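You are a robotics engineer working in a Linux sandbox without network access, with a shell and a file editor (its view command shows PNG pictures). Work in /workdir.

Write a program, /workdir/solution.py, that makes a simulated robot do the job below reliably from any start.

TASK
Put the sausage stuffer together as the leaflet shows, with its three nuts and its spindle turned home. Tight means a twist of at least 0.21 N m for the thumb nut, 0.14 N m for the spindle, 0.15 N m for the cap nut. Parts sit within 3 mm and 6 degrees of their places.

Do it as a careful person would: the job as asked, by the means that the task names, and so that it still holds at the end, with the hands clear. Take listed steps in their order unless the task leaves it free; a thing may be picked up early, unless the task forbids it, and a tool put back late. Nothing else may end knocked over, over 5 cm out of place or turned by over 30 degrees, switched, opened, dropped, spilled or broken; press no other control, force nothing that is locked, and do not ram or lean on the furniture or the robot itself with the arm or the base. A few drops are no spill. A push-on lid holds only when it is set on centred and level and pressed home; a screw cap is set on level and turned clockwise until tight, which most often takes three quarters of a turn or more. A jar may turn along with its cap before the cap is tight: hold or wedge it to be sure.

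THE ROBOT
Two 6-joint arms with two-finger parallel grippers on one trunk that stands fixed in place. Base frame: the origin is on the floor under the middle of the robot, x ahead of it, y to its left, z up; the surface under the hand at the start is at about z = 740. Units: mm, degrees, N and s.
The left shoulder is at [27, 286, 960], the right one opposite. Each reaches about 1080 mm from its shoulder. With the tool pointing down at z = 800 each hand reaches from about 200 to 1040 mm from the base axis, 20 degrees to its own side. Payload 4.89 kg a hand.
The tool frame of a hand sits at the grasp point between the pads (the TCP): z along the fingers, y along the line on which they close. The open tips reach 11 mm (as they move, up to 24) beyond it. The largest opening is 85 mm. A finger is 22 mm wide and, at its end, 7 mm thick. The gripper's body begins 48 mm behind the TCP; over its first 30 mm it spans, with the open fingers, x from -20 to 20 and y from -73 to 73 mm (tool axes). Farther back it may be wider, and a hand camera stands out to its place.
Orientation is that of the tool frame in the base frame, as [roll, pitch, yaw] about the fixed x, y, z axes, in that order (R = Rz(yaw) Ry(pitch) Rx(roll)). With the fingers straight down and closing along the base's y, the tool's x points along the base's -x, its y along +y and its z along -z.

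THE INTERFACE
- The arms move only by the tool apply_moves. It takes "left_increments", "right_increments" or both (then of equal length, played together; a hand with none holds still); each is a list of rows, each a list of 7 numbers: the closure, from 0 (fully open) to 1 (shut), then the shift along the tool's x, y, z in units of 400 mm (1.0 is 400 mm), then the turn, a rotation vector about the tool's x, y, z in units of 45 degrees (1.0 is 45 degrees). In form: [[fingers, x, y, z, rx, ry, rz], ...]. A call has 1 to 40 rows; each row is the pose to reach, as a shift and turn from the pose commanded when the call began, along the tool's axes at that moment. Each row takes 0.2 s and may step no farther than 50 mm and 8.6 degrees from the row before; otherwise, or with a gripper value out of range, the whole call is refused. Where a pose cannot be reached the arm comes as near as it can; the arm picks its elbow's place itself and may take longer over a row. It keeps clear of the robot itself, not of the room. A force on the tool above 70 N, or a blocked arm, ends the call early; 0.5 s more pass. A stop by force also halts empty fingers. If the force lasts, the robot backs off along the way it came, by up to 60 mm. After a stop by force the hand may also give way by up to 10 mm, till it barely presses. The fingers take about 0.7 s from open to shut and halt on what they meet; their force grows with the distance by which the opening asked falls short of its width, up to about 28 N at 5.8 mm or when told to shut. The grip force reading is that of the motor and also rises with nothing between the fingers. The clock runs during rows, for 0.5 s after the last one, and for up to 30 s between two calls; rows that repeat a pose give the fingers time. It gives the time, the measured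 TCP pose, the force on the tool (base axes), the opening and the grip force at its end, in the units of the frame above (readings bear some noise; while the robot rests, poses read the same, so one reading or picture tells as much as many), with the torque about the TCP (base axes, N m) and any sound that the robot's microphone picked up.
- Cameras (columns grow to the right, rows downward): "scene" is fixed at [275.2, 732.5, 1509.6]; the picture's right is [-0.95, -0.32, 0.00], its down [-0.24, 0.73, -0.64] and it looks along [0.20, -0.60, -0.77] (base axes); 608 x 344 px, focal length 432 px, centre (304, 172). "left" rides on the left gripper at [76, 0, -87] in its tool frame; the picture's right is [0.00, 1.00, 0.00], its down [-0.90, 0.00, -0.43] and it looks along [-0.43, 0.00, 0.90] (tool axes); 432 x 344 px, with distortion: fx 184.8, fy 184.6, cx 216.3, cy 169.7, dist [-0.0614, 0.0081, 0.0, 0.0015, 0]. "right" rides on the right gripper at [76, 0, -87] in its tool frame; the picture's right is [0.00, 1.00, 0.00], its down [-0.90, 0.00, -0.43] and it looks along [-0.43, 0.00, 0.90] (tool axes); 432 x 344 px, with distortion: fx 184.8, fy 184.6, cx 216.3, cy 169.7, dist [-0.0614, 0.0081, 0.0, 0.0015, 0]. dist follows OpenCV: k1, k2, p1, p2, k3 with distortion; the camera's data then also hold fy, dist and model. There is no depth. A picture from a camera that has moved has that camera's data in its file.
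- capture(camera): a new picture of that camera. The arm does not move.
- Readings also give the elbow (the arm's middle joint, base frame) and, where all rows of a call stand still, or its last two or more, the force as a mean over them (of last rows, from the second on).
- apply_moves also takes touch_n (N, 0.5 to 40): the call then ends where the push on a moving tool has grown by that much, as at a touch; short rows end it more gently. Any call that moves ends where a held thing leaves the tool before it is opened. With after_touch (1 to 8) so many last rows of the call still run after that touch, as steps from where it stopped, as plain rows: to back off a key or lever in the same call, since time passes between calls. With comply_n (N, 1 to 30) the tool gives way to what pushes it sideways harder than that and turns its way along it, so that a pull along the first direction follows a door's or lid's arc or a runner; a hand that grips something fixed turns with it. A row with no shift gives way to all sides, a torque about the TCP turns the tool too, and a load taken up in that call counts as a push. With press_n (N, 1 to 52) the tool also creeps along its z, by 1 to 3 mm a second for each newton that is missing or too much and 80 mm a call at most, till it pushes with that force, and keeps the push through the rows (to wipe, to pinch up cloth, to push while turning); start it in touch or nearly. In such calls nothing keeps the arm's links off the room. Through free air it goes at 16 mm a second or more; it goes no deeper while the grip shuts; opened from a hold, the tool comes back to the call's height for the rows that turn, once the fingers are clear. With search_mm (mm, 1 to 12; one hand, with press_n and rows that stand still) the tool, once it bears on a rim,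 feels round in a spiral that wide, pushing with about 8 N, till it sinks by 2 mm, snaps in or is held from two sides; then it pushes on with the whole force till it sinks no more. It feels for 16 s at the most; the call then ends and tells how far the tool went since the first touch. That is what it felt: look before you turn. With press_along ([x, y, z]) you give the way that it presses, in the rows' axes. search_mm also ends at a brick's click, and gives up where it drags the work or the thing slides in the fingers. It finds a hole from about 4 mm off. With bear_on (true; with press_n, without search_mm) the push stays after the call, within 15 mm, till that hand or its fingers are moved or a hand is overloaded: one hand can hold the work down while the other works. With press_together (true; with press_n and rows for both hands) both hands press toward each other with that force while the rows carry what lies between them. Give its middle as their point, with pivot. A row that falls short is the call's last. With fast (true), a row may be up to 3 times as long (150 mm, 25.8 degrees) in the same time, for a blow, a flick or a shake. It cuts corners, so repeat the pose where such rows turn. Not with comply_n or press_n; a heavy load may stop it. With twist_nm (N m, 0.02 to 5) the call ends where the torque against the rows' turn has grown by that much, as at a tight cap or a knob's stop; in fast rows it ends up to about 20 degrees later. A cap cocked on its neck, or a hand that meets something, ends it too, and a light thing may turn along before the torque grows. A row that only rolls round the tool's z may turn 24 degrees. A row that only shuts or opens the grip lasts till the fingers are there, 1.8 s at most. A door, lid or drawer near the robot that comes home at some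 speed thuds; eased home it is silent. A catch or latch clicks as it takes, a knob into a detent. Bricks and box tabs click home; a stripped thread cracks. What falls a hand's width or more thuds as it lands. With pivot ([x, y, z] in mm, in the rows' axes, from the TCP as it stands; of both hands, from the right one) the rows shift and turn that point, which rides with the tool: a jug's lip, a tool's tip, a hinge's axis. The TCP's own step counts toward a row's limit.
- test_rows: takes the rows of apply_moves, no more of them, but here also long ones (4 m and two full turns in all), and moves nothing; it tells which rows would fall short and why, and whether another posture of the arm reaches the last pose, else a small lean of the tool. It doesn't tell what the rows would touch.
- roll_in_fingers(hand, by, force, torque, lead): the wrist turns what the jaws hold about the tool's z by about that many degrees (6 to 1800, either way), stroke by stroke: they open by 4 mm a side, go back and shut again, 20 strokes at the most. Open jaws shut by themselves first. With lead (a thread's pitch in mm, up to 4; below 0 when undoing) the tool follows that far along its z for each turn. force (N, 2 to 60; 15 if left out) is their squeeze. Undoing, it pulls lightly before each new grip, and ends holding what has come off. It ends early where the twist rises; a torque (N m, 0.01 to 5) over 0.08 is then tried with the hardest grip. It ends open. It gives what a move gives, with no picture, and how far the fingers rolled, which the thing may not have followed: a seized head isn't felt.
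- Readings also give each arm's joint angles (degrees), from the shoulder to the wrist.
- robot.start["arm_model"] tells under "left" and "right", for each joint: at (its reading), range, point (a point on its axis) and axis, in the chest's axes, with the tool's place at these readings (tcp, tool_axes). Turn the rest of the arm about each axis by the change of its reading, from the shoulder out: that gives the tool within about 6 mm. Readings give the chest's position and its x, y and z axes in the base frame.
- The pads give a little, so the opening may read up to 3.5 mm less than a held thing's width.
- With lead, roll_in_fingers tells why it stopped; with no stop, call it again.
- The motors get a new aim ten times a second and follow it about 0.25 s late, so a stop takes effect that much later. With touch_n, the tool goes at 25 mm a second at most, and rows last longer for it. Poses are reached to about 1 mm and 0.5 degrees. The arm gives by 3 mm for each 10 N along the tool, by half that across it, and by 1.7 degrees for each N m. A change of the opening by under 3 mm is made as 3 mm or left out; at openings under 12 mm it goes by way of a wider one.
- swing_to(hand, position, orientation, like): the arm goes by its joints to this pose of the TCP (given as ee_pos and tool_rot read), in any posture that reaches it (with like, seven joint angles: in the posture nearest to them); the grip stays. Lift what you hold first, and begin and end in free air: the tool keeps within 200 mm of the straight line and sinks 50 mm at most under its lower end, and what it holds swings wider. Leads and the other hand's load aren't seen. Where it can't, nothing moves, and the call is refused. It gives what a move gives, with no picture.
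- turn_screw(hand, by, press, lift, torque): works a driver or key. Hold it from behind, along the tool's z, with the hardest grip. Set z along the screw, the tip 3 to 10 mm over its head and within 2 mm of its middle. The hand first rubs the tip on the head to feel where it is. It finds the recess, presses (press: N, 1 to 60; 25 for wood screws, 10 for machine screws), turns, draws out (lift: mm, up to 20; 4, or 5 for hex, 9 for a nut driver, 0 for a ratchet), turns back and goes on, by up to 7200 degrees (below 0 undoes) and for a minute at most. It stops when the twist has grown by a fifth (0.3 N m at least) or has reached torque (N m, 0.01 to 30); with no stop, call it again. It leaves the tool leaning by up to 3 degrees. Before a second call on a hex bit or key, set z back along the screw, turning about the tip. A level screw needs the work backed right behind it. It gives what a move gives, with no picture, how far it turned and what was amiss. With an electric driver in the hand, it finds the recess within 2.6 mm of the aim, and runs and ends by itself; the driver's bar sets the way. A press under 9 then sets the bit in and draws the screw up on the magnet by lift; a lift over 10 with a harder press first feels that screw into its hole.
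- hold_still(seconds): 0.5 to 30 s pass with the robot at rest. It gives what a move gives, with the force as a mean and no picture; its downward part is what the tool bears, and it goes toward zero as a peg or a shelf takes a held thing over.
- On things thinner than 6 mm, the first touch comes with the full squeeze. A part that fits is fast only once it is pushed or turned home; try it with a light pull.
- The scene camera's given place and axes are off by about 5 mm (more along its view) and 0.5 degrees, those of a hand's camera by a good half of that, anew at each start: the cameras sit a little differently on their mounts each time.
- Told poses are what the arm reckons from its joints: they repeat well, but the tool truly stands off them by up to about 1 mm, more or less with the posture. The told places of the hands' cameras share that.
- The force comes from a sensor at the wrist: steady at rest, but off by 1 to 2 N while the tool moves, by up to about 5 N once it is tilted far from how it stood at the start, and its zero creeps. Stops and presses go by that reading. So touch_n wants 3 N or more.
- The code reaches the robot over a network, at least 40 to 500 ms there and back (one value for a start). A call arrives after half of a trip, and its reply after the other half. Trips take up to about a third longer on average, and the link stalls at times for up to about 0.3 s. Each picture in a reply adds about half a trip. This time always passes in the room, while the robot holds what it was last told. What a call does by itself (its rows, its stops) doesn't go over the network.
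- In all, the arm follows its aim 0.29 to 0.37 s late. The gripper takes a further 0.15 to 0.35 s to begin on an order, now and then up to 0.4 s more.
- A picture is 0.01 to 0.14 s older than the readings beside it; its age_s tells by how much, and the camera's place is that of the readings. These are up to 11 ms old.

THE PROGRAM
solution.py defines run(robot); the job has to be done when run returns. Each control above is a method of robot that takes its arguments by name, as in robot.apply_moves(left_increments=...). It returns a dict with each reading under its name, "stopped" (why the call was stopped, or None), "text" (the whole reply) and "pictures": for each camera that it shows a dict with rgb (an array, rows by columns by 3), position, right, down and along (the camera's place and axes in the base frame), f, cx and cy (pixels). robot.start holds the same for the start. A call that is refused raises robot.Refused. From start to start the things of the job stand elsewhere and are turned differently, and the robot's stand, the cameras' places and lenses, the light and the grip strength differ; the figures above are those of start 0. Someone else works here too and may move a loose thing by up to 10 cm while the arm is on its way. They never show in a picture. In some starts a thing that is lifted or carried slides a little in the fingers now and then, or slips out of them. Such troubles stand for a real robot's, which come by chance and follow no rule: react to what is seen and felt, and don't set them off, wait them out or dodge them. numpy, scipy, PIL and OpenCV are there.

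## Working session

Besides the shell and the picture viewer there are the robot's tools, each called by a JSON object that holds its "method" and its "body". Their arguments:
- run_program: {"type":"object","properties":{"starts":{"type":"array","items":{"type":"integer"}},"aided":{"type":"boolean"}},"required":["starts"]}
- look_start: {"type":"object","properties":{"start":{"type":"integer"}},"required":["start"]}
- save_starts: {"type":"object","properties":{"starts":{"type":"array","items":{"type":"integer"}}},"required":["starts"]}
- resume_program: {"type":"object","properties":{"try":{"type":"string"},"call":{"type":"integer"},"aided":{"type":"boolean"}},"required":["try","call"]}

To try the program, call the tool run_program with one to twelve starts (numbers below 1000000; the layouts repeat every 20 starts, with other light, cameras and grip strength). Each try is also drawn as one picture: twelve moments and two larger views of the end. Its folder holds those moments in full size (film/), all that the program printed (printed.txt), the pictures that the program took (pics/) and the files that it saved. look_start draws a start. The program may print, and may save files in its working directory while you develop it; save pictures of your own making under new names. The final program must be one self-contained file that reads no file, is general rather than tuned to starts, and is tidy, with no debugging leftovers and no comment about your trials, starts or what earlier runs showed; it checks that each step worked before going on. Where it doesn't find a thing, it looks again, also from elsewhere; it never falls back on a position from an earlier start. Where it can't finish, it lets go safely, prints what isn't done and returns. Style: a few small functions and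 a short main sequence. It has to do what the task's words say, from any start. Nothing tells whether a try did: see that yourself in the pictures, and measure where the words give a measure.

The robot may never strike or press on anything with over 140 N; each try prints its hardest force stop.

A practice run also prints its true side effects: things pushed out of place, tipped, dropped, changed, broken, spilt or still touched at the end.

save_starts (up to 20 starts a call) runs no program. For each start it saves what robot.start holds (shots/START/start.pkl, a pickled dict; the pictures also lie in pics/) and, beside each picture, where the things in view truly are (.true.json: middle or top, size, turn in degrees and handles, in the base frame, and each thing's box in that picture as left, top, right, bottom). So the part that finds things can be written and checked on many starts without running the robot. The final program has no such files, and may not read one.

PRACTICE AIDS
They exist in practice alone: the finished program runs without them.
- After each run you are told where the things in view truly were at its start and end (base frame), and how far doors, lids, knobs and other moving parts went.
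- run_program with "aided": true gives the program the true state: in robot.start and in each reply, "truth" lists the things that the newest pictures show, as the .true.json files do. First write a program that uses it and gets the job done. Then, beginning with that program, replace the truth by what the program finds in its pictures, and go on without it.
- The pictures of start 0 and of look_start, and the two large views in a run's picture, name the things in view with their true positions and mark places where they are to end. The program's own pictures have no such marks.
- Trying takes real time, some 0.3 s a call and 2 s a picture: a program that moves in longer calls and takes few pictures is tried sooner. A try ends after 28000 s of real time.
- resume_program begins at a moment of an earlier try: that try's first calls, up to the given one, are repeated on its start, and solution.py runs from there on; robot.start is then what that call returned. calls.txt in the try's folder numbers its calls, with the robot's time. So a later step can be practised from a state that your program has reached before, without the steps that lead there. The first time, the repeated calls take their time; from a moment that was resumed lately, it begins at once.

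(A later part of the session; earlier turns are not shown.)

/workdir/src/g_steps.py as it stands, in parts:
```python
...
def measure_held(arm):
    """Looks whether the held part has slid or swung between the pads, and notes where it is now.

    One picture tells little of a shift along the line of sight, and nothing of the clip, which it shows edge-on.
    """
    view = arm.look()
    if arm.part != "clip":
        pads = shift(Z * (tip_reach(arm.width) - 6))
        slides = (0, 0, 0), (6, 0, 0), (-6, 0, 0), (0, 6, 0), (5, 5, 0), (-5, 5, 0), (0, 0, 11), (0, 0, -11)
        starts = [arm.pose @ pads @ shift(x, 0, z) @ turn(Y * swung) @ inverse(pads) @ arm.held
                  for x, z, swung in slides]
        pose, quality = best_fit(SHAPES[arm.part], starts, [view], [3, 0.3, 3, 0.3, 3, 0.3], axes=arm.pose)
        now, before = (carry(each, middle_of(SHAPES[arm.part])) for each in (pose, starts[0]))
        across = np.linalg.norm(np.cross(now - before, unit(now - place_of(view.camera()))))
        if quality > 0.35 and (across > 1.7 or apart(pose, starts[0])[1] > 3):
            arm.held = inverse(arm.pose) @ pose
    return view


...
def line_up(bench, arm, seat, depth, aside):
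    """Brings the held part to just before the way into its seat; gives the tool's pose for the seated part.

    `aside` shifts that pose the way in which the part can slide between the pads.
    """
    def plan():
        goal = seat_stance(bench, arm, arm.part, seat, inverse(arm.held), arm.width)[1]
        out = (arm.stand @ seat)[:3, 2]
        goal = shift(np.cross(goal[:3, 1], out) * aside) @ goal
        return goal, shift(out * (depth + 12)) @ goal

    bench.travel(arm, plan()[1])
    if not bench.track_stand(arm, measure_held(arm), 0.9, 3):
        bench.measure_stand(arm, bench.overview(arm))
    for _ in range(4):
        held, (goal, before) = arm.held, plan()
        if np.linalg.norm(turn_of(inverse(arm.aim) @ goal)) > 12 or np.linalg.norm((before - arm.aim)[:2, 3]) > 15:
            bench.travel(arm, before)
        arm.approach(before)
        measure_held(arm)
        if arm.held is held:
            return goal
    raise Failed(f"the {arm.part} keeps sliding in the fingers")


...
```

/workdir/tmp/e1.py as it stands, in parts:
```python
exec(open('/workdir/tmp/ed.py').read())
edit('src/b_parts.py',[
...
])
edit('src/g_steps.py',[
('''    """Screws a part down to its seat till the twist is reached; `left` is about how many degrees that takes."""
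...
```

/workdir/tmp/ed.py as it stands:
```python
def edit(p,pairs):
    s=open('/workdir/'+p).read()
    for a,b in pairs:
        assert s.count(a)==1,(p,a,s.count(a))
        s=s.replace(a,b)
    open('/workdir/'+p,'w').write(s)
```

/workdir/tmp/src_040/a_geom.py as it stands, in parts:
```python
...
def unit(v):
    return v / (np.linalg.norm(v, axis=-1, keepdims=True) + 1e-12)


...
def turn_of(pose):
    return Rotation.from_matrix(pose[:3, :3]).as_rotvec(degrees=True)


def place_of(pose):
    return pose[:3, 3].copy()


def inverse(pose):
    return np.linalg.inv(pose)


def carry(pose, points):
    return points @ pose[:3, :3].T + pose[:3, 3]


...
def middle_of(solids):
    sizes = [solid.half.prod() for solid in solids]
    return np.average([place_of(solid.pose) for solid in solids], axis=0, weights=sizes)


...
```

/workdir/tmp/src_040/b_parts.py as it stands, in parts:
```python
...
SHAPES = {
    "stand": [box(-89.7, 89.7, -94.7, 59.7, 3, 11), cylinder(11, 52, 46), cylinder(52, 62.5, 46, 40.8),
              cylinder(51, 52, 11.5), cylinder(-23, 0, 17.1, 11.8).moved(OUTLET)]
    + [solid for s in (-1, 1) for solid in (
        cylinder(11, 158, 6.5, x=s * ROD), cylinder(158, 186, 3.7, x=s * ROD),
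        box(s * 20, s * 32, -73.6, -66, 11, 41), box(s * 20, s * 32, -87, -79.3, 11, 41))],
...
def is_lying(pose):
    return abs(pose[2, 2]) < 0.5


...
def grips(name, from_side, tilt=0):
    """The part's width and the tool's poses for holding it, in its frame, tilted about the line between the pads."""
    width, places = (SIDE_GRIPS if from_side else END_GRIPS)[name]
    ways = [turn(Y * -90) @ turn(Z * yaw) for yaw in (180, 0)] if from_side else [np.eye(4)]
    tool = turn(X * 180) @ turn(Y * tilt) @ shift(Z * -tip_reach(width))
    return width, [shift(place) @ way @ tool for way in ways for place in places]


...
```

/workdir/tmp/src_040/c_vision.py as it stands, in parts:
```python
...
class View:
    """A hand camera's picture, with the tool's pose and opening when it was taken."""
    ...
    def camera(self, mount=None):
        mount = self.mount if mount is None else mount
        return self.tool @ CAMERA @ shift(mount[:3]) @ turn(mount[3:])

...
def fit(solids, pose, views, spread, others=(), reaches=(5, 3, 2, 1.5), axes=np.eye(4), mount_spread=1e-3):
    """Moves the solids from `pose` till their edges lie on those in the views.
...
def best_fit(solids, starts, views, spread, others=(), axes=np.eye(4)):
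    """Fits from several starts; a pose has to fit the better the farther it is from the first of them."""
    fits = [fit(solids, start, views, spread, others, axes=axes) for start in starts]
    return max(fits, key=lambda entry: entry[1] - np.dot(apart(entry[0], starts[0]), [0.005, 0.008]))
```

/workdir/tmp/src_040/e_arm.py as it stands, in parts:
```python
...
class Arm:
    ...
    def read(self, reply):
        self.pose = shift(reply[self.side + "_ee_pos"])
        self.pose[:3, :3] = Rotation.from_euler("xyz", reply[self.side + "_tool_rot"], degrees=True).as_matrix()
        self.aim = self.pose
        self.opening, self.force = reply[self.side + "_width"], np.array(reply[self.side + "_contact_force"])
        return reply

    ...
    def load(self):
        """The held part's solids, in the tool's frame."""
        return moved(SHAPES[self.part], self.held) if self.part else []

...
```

```bash
cd /workdir && cat > tmp/t_tip.py <<'E'
import sys,glob,pickle,re
src=''.join(open(f).read() for f in sorted(glob.glob('src/*.py'))); exec(src)
from multiprocessing import Pool
np.set_printoptions(precision=1,suppress=True,linewidth=200)
def job(f):
    d=pickle.load(open(f,'rb'))
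    if not d['label'].startswith('held spindle'): return
    v=d['view']; tool=v['tool']; pose=d['pose']
    if is_lying(inverse(tool)@pose): return
    view=View(dict(rgb=v['rgb'],f=v['focal'][0],fy=v['focal'][1],cx=v['centre'][0]+.5,cy=v['centre'][1]+.5,dist=v['lens']),v['mount'],tool,27.7)
    nominal=tool@inverse(grips('spindle',False)[1][0])
    out=[]
    for sp in ([3,.3,3,.3,3,.3],[3,.5,3,1.5,3,.3]):
        p,q=fit(SHAPES['spindle'],nominal,[view],sp,axes=tool)
        dd=place_of(p)-place_of(nominal)
        across=np.linalg.norm(np.cross(dd,unit(place_of(p)-place_of(view.camera()))))
        out.append('q%.2f %s %s a%.1f'%(q,dd@tool[:3,:3],turn_of(inverse(tool)@p@inverse(nominal)@tool)[:2],across))
    return f[5:-4]+' '+' | '.join(out)
fs=[f for r in('026','028','032','033','046','047') for f in sorted(glob.glob(f'runs/{r}_start*/d*.pkl'))]
with Pool(4) as P: print('\n'.join(r for r in P.map(job,fs) if r))
E
python tmp/t_tip.py | sed 's/_start/_/; s/  */ /g'
```

```text
026_45/d079 q0.77 [ 1.9 -0.2 0.2] [0.4 0.7] a1.8 | q0.78 [ 1.8 -0.3 0.2] [0.4 0.6] a1.8
026_45/d081 q0.76 [ 1.4 -0.5 0.9] [0.5 0.8] a1.7 | q0.77 [ 1.4 -0.6 0.9] [0.7 0.7] a1.8
026_45/d082 q0.76 [ 2.4 -0.3 0.6] [0.4 1.4] a2.4 | q0.77 [ 2.3 -0.5 0.5] [0.5 1.4] a2.4
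026_45/d084 q0.79 [ 2.2 -0.5 1. ] [0.5 1.7] a2.5 | q0.80 [ 2.2 -0.7 1.1] [0.7 1.7] a2.5
026_45/d085 q0.80 [ 1.8 -0.5 1.5] [0.5 1.6] a2.3 | q0.80 [ 2. -0.6 1.4] [0.6 1.7] a2.4
026_48/d091 q0.76 [-1.2 -0.6 -0. ] [ 0.7 -1.4] a1.2 | q0.78 [-1.2 -0.8 -0.2] [ 0.9 -1.5] a1.4
026_48/d093 q0.74 [-1. -0.7 -0.2] [ 0.7 -1.4] a1.2 | q0.76 [-0.9 -1. -0.3] [ 1. -1.3] a1.3
026_49/d082 q0.73 [-0.2 0.6 0.9] [-0.5 -0.1] a0.7 | q0.76 [-0. 1. 0.9] [-0.9 0. ] a1.1
026_49/d084 q0.78 [0.2 0.5 1. ] [-0.5 0.2] a0.8 | q0.78 [0.2 0.7 1. ] [-0.6 0.2] a0.9
026_51/d091 q0.75 [0.2 0.2 1. ] [0.1 0.9] a0.6 | q0.75 [0.1 0.2 1.1] [0.1 0.9] a0.6
026_51/d093 q0.70 [ 0.8 -0.1 1.6] [0.2 1.7] a1.4 | q0.71 [ 0.8 -0.1 1.5] [0.3 1.7] a1.4
026_51/d094 q0.74 [0.7 0.1 0.8] [0.1 1.3] a1.0 | q0.74 [0.6 0.1 0.8] [0.2 1.3] a0.9
026_51/d096 q0.72 [ 1.5 -0. 1.4] [0.2 2.3] a2.0 | q0.72 [ 1.5 -0.1 1.4] [0.3 2.3] a2.0
026_51/d097 q0.71 [ 1.2 -0. 1.7] [0.2 2.2] a1.8 | q0.72 [ 1.2 -0.1 1.5] [0.3 2.2] a1.7
026_53/d094 q0.77 [ 1.4 -0.7 1.9] [-0.1 0.9] a2.1 | q0.78 [ 1.3 -0.7 2. ] [-0.1 0.9] a2.1
026_53/d096 q0.73 [ 1.8 -0.6 1.9] [-0.1 1.2] a2.5 | q0.74 [ 1.8 -0.7 1.9] [-0. 1.2] a2.5
026_56/d080 q0.87 [-2. 0.4 1.4] [-0.3 -0.6] a1.3 | q0.87 [-2. 0.5 1.4] [-0.4 -0.6] a1.3
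026_56/d082 q0.82 [-1.4 0.4 1.1] [-0.2 -0.4] a0.8 | q0.82 [-1.4 0.5 1.1] [-0.3 -0.4] a0.9
026_57/d080 q0.76 [ 0.8 -0.1 0.9] [0.2 0.8] a1.1 | q0.74 [ 0.7 -0.4 0.9] [0.5 0.7] a1.0
026_57/d082 q0.81 [ 0.9 -0.4 1.1] [0.5 1. ] a1.4 | q0.81 [ 0.9 -0.6 1.1] [0.6 0.9] a1.4
028_60/d080 q0.82 [-1.8 -0.2 1.3] [ 0.1 -1.1] a1.1 | q0.82 [-1.8 -0.2 1.4] [ 0.1 -1.1] a1.1
028_60/d082 q0.79 [-1.3 -0.2 1.7] [ 0.1 -0.5] a0.5 | q0.80 [-1.3 -0.3 1.7] [ 0.1 -0.5] a0.6
028_62/d095 q0.78 [-0.9 0.3 -0.4] [-0.3 -0.4] a1.0 | q0.78 [-0.9 0.4 -0.5] [-0.3 -0.4] a1.1
028_62/d097 q0.80 [-0.8 0.2 -0.2] [-0.2 -0.2] a0.9 | q0.79 [-0.8 0.3 -0.2] [-0.3 -0.2] a0.9
028_63/d082 q0.69 [ 1.5 -0.6 1.3] [0.5 0.6] a2.0 | q0.71 [ 1.5 -0.9 1.4] [0.7 0.7] a2.1
028_63/d084 q0.77 [ 1.7 -0.6 1.3] [0.5 0.8] a2.1 | q0.77 [ 1.9 -0.9 1.1] [0.8 0.8] a2.4
028_66/d083 q0.73 [-0.8 -0.4 1.6] [ 0.4 -0.1] a0.4 | q0.74 [-1.1 -0.7 1.7] [ 0.6 -0.2] a0.7
028_66/d085 q0.76 [-0.2 -0.2 1.7] [0.2 0.3] a0.5 | q0.77 [-0.3 -0.3 1.7] [0.3 0.3] a0.5
028_72/d085 q0.80 [-0.9 0.3 0.5] [-0.5 -0.4] a0.7 | q0.81 [-0.9 0.5 0.6] [-0.6 -0.3] a0.8
028_72/d087 q0.80 [-1. 0.2 0.8] [-0.3 -0.2] a0.6 | q0.80 [-1. 0.3 0.7] [-0.5 -0.3] a0.7
028_75/d104 q0.75 [-0.3 -0.3 -0. ] [0.2 0.5] a0.4 | q0.75 [-0.4 -0.5 0.1] [0.4 0.4] a0.6
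028_75/d106 q0.77 [ 0. -0.2 -0. ] [0.2 0.6] a0.2 | q0.76 [ 0. -0.3 0. ] [0.3 0.7] a0.3
028_78/d082 q0.73 [-1. 0.2 2. ] [-0.2 -0.7] a0.2 | q0.72 [-1. 0.3 1.7] [-0.3 -0.8] a0.3
028_78/d084 q0.78 [-0.7 0.2 2. ] [-0.2 -0.5] a0.3 | q0.78 [-0.8 0.3 2. ] [-0.3 -0.5] a0.3
028_79/d080 q0.76 [-1.3 0. -0.7] [-0.1 -0.8] a1.5 | q0.76 [-1.3 0.1 -0.9] [-0.2 -0.9] a1.5
028_79/d082 q0.69 [-0.6 0.2 -0.2] [-0.2 0.1] a0.7 | q0.70 [-0.6 0.3 -0.3] [-0.3 -0. ] a0.8
032_55/d111 q0.66 [-0.4 0.1 1.8] [-0.1 0.1] a0.4 | q0.67 [-0.3 0.5 1.8] [-0.3 0.1] a0.6
032_55/d113 q0.76 [0.1 0.2 1.4] [-0.1 0.3] a0.7 | q0.76 [0.1 0.3 1.5] [-0.2 0.3] a0.7
032_82/d083 q0.27 [ 4.3 -0.4 -3.5] [-0.1 0.3] a2.5 | q0.63 [-2.5 -5. 1.9] [ 4.6 -2.7] a5.2
032_82/d085 q0.28 [-2.1 -0.2 2.6] [ 0.1 -2.1] a0.8 | q0.62 [-3.4 -4.9 4.2] [ 4.5 -2.4] a5.0
032_82/d086 q0.28 [-1.3 0. 1.3] [ 0. -2.1] a0.6 | q0.62 [-3. -5. 3.6] [ 4.6 -2.4] a5.0
032_82/d087 q0.32 [ 1.8 0.1 -0.5] [ 0.3 -0.5] a1.4 | q0.55 [-1.3 -4.8 4.3] [ 4.3 -0.8] a4.8
032_82/d089 q0.31 [-5.3 0. 0.9] [ 0. -5.5] a4.3 | q0.31 [-1.6 0.4 -1.4] [-1. -3.7] a2.1
032_82/d090 q0.25 [ 0.7 0. -1.1] [-0.1 -1. ] a0.2 | q0.35 [ 0.6 -3.4 -0.3] [ 2.4 -1.3] a3.5
032_82/d091 q0.26 [-0.8 -0.2 -3.3] [-0.1 -4. ] a2.2 | q0.55 [-4.8 -4.2 2.3] [ 3.9 -4.4] a5.3
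032_82/d092 q0.24 [ 2.3 -0.2 0.4] [0.1 0.9] a2.2 | q0.49 [-3.5 -4.4 -0.6] [ 4.1 -4.7] a5.5
032_82/d093 q0.53 [-3.4 -0.9 1.4] [ 0.7 -3.7] a2.6 | q0.64 [-3.8 -1.6 2.4] [ 1.5 -3.6] a2.8
032_82/d095 q0.43 [-2.5 -0.7 -0.3] [ 0.5 -3.7] a2.5 | q0.60 [-3.7 -1.7 2.8] [ 1.7 -3.3] a2.7
032_82/d096 q0.66 [-5.3 -0.9 6.2] [ 0.7 -3.2] a2.2 | q0.74 [-5.3 -1.6 6.6] [ 1.5 -3.1] a2.5
032_82/d098 q0.44 [-2.5 -0.7 0.8] [ 0.5 -3.2] a2.0 | q0.59 [-3.4 -1.7 3.2] [ 1.6 -2.7] a2.4
032_82/d109 q0.43 [2.6 0.2 0.1] [-0. 1.9] a2.4 | q0.49 [ 6.6 2.5 -0.1] [-2. 5.3] a6.5
032_82/d111 q0.41 [6.7 0.5 0.3] [-0.2 5.4] a6.3 | q0.42 [5.4 1.2 0.3] [-0.9 4.3] a5.2
032_84/d087 q0.80 [-1.8 0.5 -1. ] [-0.4 -1.5] a2.1 | q0.81 [-1.8 0.7 -0.9] [-0.6 -1.4] a2.1
032_84/d089 q0.81 [-1.2 0.3 -0.9] [-0.3 -0.9] a1.5 | q0.81 [-1.3 0.5 -0.9] [-0.4 -1. ] a1.6
033_81/d082 q0.75 [-0.9 0.5 0.4] [-0.2 0.1] a0.8 | q0.76 [-0.7 0.7 0.1] [-0.4 0.2] a0.9
033_81/d084 q0.74 [-0.2 0.3 0.7] [-0. 1.] a0.3 | q0.75 [-0.2 0.3 0.6] [-0.1 0.9] a0.3
033_87/d081 q0.76 [-0.7 -0.3 1.9] [-0.3 -0.1] a0.3 | q0.78 [-0.7 -0.2 1.9] [-0.4 -0.1] a0.3
033_87/d083 q0.73 [-0.7 -0.5 2.3] [-0.1 0.2] a0.6 | q0.74 [-0.7 -0.5 2. ] [-0.2 0. ] a0.6
033_95/d082 q0.70 [-0.2 -0.2 0.4] [ 0.1 -0.4] a0.2 | q0.70 [-0.3 -0.4 0.4] [ 0.2 -0.4] a0.4
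033_95/d084 q0.75 [-0. -0.3 0.4] [ 0.1 -0.3] a0.3 | q0.75 [ 0. -0.3 0.3] [ 0.2 -0.3] a0.4
046_116/d002 q0.66 [-0.2 -0.8 0.7] [1. 0.5] a0.8 | q0.80 [ 0.3 -1.8 0.5] [1.8 0.7] a1.9
046_116/d004 q0.69 [ 0.4 -1.2 0.8] [1.2 1. ] a1.4 | q0.83 [ 0.5 -2. 1. ] [1.9 1.1] a2.2
046_116/d005 q0.65 [ 0.7 -0.9 0.8] [1. 1.4] a1.3 | q0.79 [ 0.9 -1.9 0.4] [1.9 1.3] a2.1
046_116/d007 q0.61 [ 0.4 -0.9 0.9] [1. 1.1] a1.2 | q0.82 [ 1. -2.1 0.7] [2. 1.5] a2.4
046_116/d008 q0.82 [2.6 0.1 0.5] [-0. 3.4] a2.6 | q0.82 [2.6 0.1 0.6] [-0.1 3.4] a2.6
046_116/d010 q0.83 [3.1 0. 0. ] [-0. 3.5] a2.9 | q0.83 [ 3.2 0.1 -0.1] [-0.1 3.5] a2.9
047_116/d002 q0.66 [-0.2 -0.8 0.7] [1. 0.5] a0.8 | q0.80 [ 0.2 -1.9 0.5] [1.8 0.7] a1.9
047_116/d004 q0.65 [ 0.2 -1. 0.9] [1.1 0.8] a1.2 | q0.83 [ 0.6 -2. 0.9] [1.9 1.1] a2.2
047_116/d005 q0.66 [ 1.7 -0.8 0.8] [0.9 2.3] a2.0 | q0.80 [ 1.6 -1.9 0.4] [1.9 2. ] a2.5
047_116/d007 q0.63 [ 1. -0.9 0.9] [1. 1.7] a1.6 | q0.80 [ 1.9 -2. 0.8] [1.9 2.4] a2.9
047_116/d008 q0.84 [ 1.9 -0.1 0.3] [0.2 2.6] a1.9 | q0.84 [ 1.9 -0.2 0.3] [0.3 2.6] a1.9
047_116/d010 q0.81 [ 2.3 -0.2 0.1] [0.3 2.8] a2.2 | q0.81 [ 2.4 -0.4 -0. ] [0.4 2.8] a2.3
```

```bash
cd /workdir && python - <<'E'
exec(open('/workdir/tmp/ed.py').read())
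edit('src/g_steps.py',[('''which it shows edge-on.
    """''','''which it shows edge-on.
    The spindle can also sit askew when held by its collar, and its tip is what counts then.
    """'''),
('''        pose, quality = best_fit(SHAPES[arm.part], starts, [view], [3, 0.3, 3, 0.3, 3, 0.3], axes=arm.pose)
        now, before = (carry(each, middle_of(SHAPES[arm.part])) for each in (pose, starts[0]))
''','''        by_collar = arm.part == "spindle" and not is_lying(arm.held)
        spread = [3, 0.5, 3, 1.5, 3, 0.3] if by_collar else [3, 0.3, 3, 0.3, 3, 0.3]
        pose, quality = best_fit(SHAPES[arm.part], starts, [view], spread, axes=arm.pose)
        now, before = (carry(each, middle_of(SHAPES[arm.part]) * (not by_collar)) for each in (pose, starts[0]))
''')])
E
./build.sh harness log t1; awk 'length>120' src/*.py
```

```text
(no output)
```

{"method": "resume_program", "body": {"try": "040_start116", "call": 441, "aided": true}}

```text
start 116: the program ran to its end; ended at 1479 s after 33 calls; force stops 0; side effects: none; picture: runs/048_start116/film.png
truly, at the start (base frame, mm): stuffer stand middle [461.0, 256.0, 833.0], turned -73.0 degrees; sealing ring middle [345.0, 585.0, 754.0], turned -90.0 degrees; filled barrel middle [475.0, 553.0, 786.0], turned -109.0 degrees; piston middle [325.0, 46.0, 763.0], turned -90.0 degrees; barrel cover middle [515.0, 44.0, 755.0], turned -90.0 degrees; yoke middle [467.0, -224.0, 748.0], turned 176.0 degrees; hand grip middle [418.0, 50.0, 752.0], turned -90.0 degrees; stuffing tube middle [483.0, 461.0, 764.0], turned -90.0 degrees; locking clip middle [345.0, 460.0, 773.0], turned -90.0 degrees; thumb nut middle [316.0, -49.0, 750.0], turned -90.0 degrees; thumb nut middle [284.0, -116.0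, 750.0], turned -13.0 degrees; spindle middle [378.0, -54.0, 756.0], turned -174.0 degrees; cap nut middle [546.0, -31.0, 752.0], turned -50.0 degrees; sausage stuffer leaflet middle [723.0, 339.0, 873.0], turned -95.0 degrees; barrel tray middle [430.0, 525.0, 752.0], turned -90.0 degrees; spindle tray middle [421.0, -24.0, 753.0], turned -90.0 degrees
truly, at the end (base frame, mm): stuffer stand middle [463.0, 257.0, 833.0], turned -73.0 degrees; filled barrel middle [479.0, 262.0, 839.0], turned -153.0 degrees; piston middle [479.0, 262.0, 871.0], turned -91.0 degrees; barrel cover middle [479.0, 262.0, 887.0], turned -80.0 degrees; yoke middle [479.0, 262.0, 906.0], turned -73.0 degrees; hand grip middle [418.0, 50.0, 752.0], turned -90.0 degrees; stuffing tube middle [388.0, 234.0, 771.0], turned -74.0 degrees; locking clip middle [406.0, 239.0, 783.0], turned 107.0 degrees; thumb nut middle [499.0, 199.0, 921.0], turned -108.0 degrees; thumb nut middle [460.0, 325.0, 921.0], turned 29.0 degrees; spindle middle [479.0, 262.0, 950.0], turned 176.0 degrees; cap nut middle [546.0, -31.0, 752.0], turned -50.0 degrees; sausage stuffer leaflet middle [723.0, 339.0, 873.0], turned -95.0 degrees; barrel tray middle [430.0, 525.0, 752.0], turned -90.0 degrees; salt shaker middle [700.0, -520.0, 898.0], turned -90.0 degrees; spindle tray middle [421.0, -24.0, 753.0], turned -90.0 degrees
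[0 0s]   fit run stand q0.75 d [ 0.2 -0.8  0. ] [0.  0.  0.2] err[-1.8 -2.   0. ] tilt0 3
[477.9 260.2 740. ] [  0.    0.  -72.8] [ 1.3   2.7  -7.41 -0.01 -0.15 -0.12]
[3 1396s]   held spindle q0.80 [ 0.3 -1.8  0.4] [ 1.8  0.7 -0. ] err[ 1.   0.  -0.1] tilt3 (was [0.7 0.3 0.4])
[3 1396s]   fit track_stand stand q0.65 d [1.6 1.7 0. ] [ 0.   0.  -0.2] err[-0.2 -0.3  0. ] tilt0 1
[8 1408s]   held spindle q0.81 [ 0.1 -0.2  0.3] [0.1 0.3 0. ] err[ 1.  -0.3 -0.7] tilt1 (was [ 0.9 -0.2 -0.4])
    #9 apply left {'touch_n': 5} p=[477.7, 260.9, 997.1] f=[1.0, 0.0, -0.1] t=[-0.01, -0.03, -0.01] w=27.7 :: stopped in row 1 (left hand): touch
    #10 apply left {'press_n': 8} p=[478.4, 261.0, 997.0] f=[0.3, 0.2, 7.3] t=[0.05, 0.14, -0.02] w=27.7 :: 
[10 1414s]   push_in False left [ -0.3  -0.6 -10.8] angle 3 gap 30.0
[14 1419s]   held spindle q0.82 [ 0.9 -0.2  1.1] [0.1 1.6 0. ] err[ 0.8 -0.1 -1.8] tilt2 (was [ 0.3 -0.  -0.7])
[14 1419s]   fit track_stand stand q0.65 d [0.7 0.9 0. ] [ 0.  0. -0.] err[-0.1 -0.   0. ] tilt0 1
[19 1431s]   held spindle q0.80 [ 1.4 -0.1  0.5] [0.1 1.6 0. ] err[ 1.4 -0.4 -0.5] tilt3 (was [ 1.3 -0.3  0. ])
    #20 apply left {'touch_n': 5} p=[478.3, 260.9, 997.1] f=[1.0, -0.1, 0.6] t=[0.03, -0.08, -0.01] w=27.7 :: stopped in row 1 (left hand): touch
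    #21 apply left {'press_n': 8} p=[478.0, 260.8, 997.1] f=[1.1, 0.7, 6.8] t=[0.03, -0.02, -0.01] w=27.7 :: 
    #22 apply left {'press_n': 9, 'search_mm': 4} p=[476.9, 259.1, 995.2] f=[0.8, -1.3, 6.5] t=[-0.06, 0.06, -0.01] w=27.7 :: the left tool went since the first touch: [-1.2, -1.8, -1.8]
[22 1454s]   push_in False left [ 1.4  1.5 -9. ] angle 3 gap 30.0
[26 1459s]   held spindle q0.81 [ 1.1 -0.8 -1.6] [ 0.6  1.5 -0. ] err[ 0.9 -0.3 -0.6] tilt2 (was [ 0.7  0.  -2.2])
[26 1459s]   fit track_stand stand q0.67 d [0.4 1.  0. ] [ 0.  0. -0.] err[-0.3  0.3  0. ] tilt0 1
[29 1468s]   held spindle q0.81 [ 1.3 -0.8 -1.7] [ 0.6  1.6 -0. ] err[ 1.   0.1 -1.1] tilt2 (was [ 1.   0.4 -2.7])
    #30 apply left {'touch_n': 5} p=[478.7, 261.7, 982.6] f=[-2.6, 0.2, -1.3] t=[0.04, 0.05, -0.01] w=27.7 :: stopped in row 1 (left hand): touch
[30 1471s]   push_in True left [ 1.7 -1.   3.6] angle 3 gap 30.0
    #31 apply left {'press_n': 4} p=[478.5, 262.7, 982.0] f=[-7.0, 0.0, 4.0] t=[-0.03, 0.04, -0.01] w=27.7 :: 
    #32 apply left {'touch_n': 4} p=[478.5, 262.7, 982.0] f=[-3.0, 0.3, 0.3] t=[-0.05, 0.08, -0.02] w=27.7 :: stopped in row 1 (left hand): touch
CAUGHT
```

```bash
cd /workdir && sed -i 's/measure_held(arm), 0.9, 3)/measure_held(arm), 0.7, 3)/' src/g_steps.py && ./build.sh && cp -r src tmp/src_049 && diff -r tmp/src_040 src; awk 'length>120' solution.py
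```

```text
diff -r tmp/src_040/f_bench.py src/f_bench.py
91,92c91,92
<     def stand_in_place(self, arm, view, within):
<         """Whether the view shows the stand where it was measured, within so many mm and degrees."""
---
>     def track_stand(self, arm, view, noise, limit):
>         """Follows a creep of the stand that exceeds the view's noise; tells whether it is still within the limit."""
95c95,100
<         return quality > 0.35 and np.linalg.norm([place_of(change), 2 * turn_of(change)]) < within
---
>         size = np.linalg.norm([place_of(change), 2 * turn_of(change)])
>         if quality < 0.35 or size > limit:
>             return False
>         share = 1 - noise / max(size, noise)
>         arm.stand = arm.stand @ shift(place_of(change) * share) @ turn(turn_of(change) * share)
>         return True
104c109
<             if arm.stand is None or not self.stand_in_place(arm, own[-1], 4.5):
---
>             if arm.stand is None or not self.track_stand(arm, own[-1], 3.5, 4.5):
diff -r tmp/src_040/g_steps.py src/g_steps.py
61a62
>     The spindle can also sit askew when held by its collar, and its tip is what counts then.
69,70c70,73
<         pose, quality = best_fit(SHAPES[arm.part], starts, [view], [3, 0.3, 3, 0.3, 3, 0.3], axes=arm.pose)
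<         now, before = (carry(each, middle_of(SHAPES[arm.part])) for each in (pose, starts[0]))
---
>         by_collar = arm.part == "spindle" and not is_lying(arm.held)
>         spread = [3, 0.5, 3, 1.5, 3, 0.3] if by_collar else [3, 0.3, 3, 0.3, 3, 0.3]
>         pose, quality = best_fit(SHAPES[arm.part], starts, [view], spread, axes=arm.pose)
>         now, before = (carry(each, middle_of(SHAPES[arm.part]) * (not by_collar)) for each in (pose, starts[0]))
147c150
<     if not bench.stand_in_place(arm, measure_held(arm), 2.5):
---
>     if not bench.track_stand(arm, measure_held(arm), 0.7, 3):
212c215
<     for aside, search in ((0, 0 if threaded else 3), (0, 4), (5, 4), (-5, 4)):
---
>     for aside, search in ((0, 0 if threaded else 3), (0, 4), (2, 4), (-2, 4), (5, 4), (-5, 4)):
```

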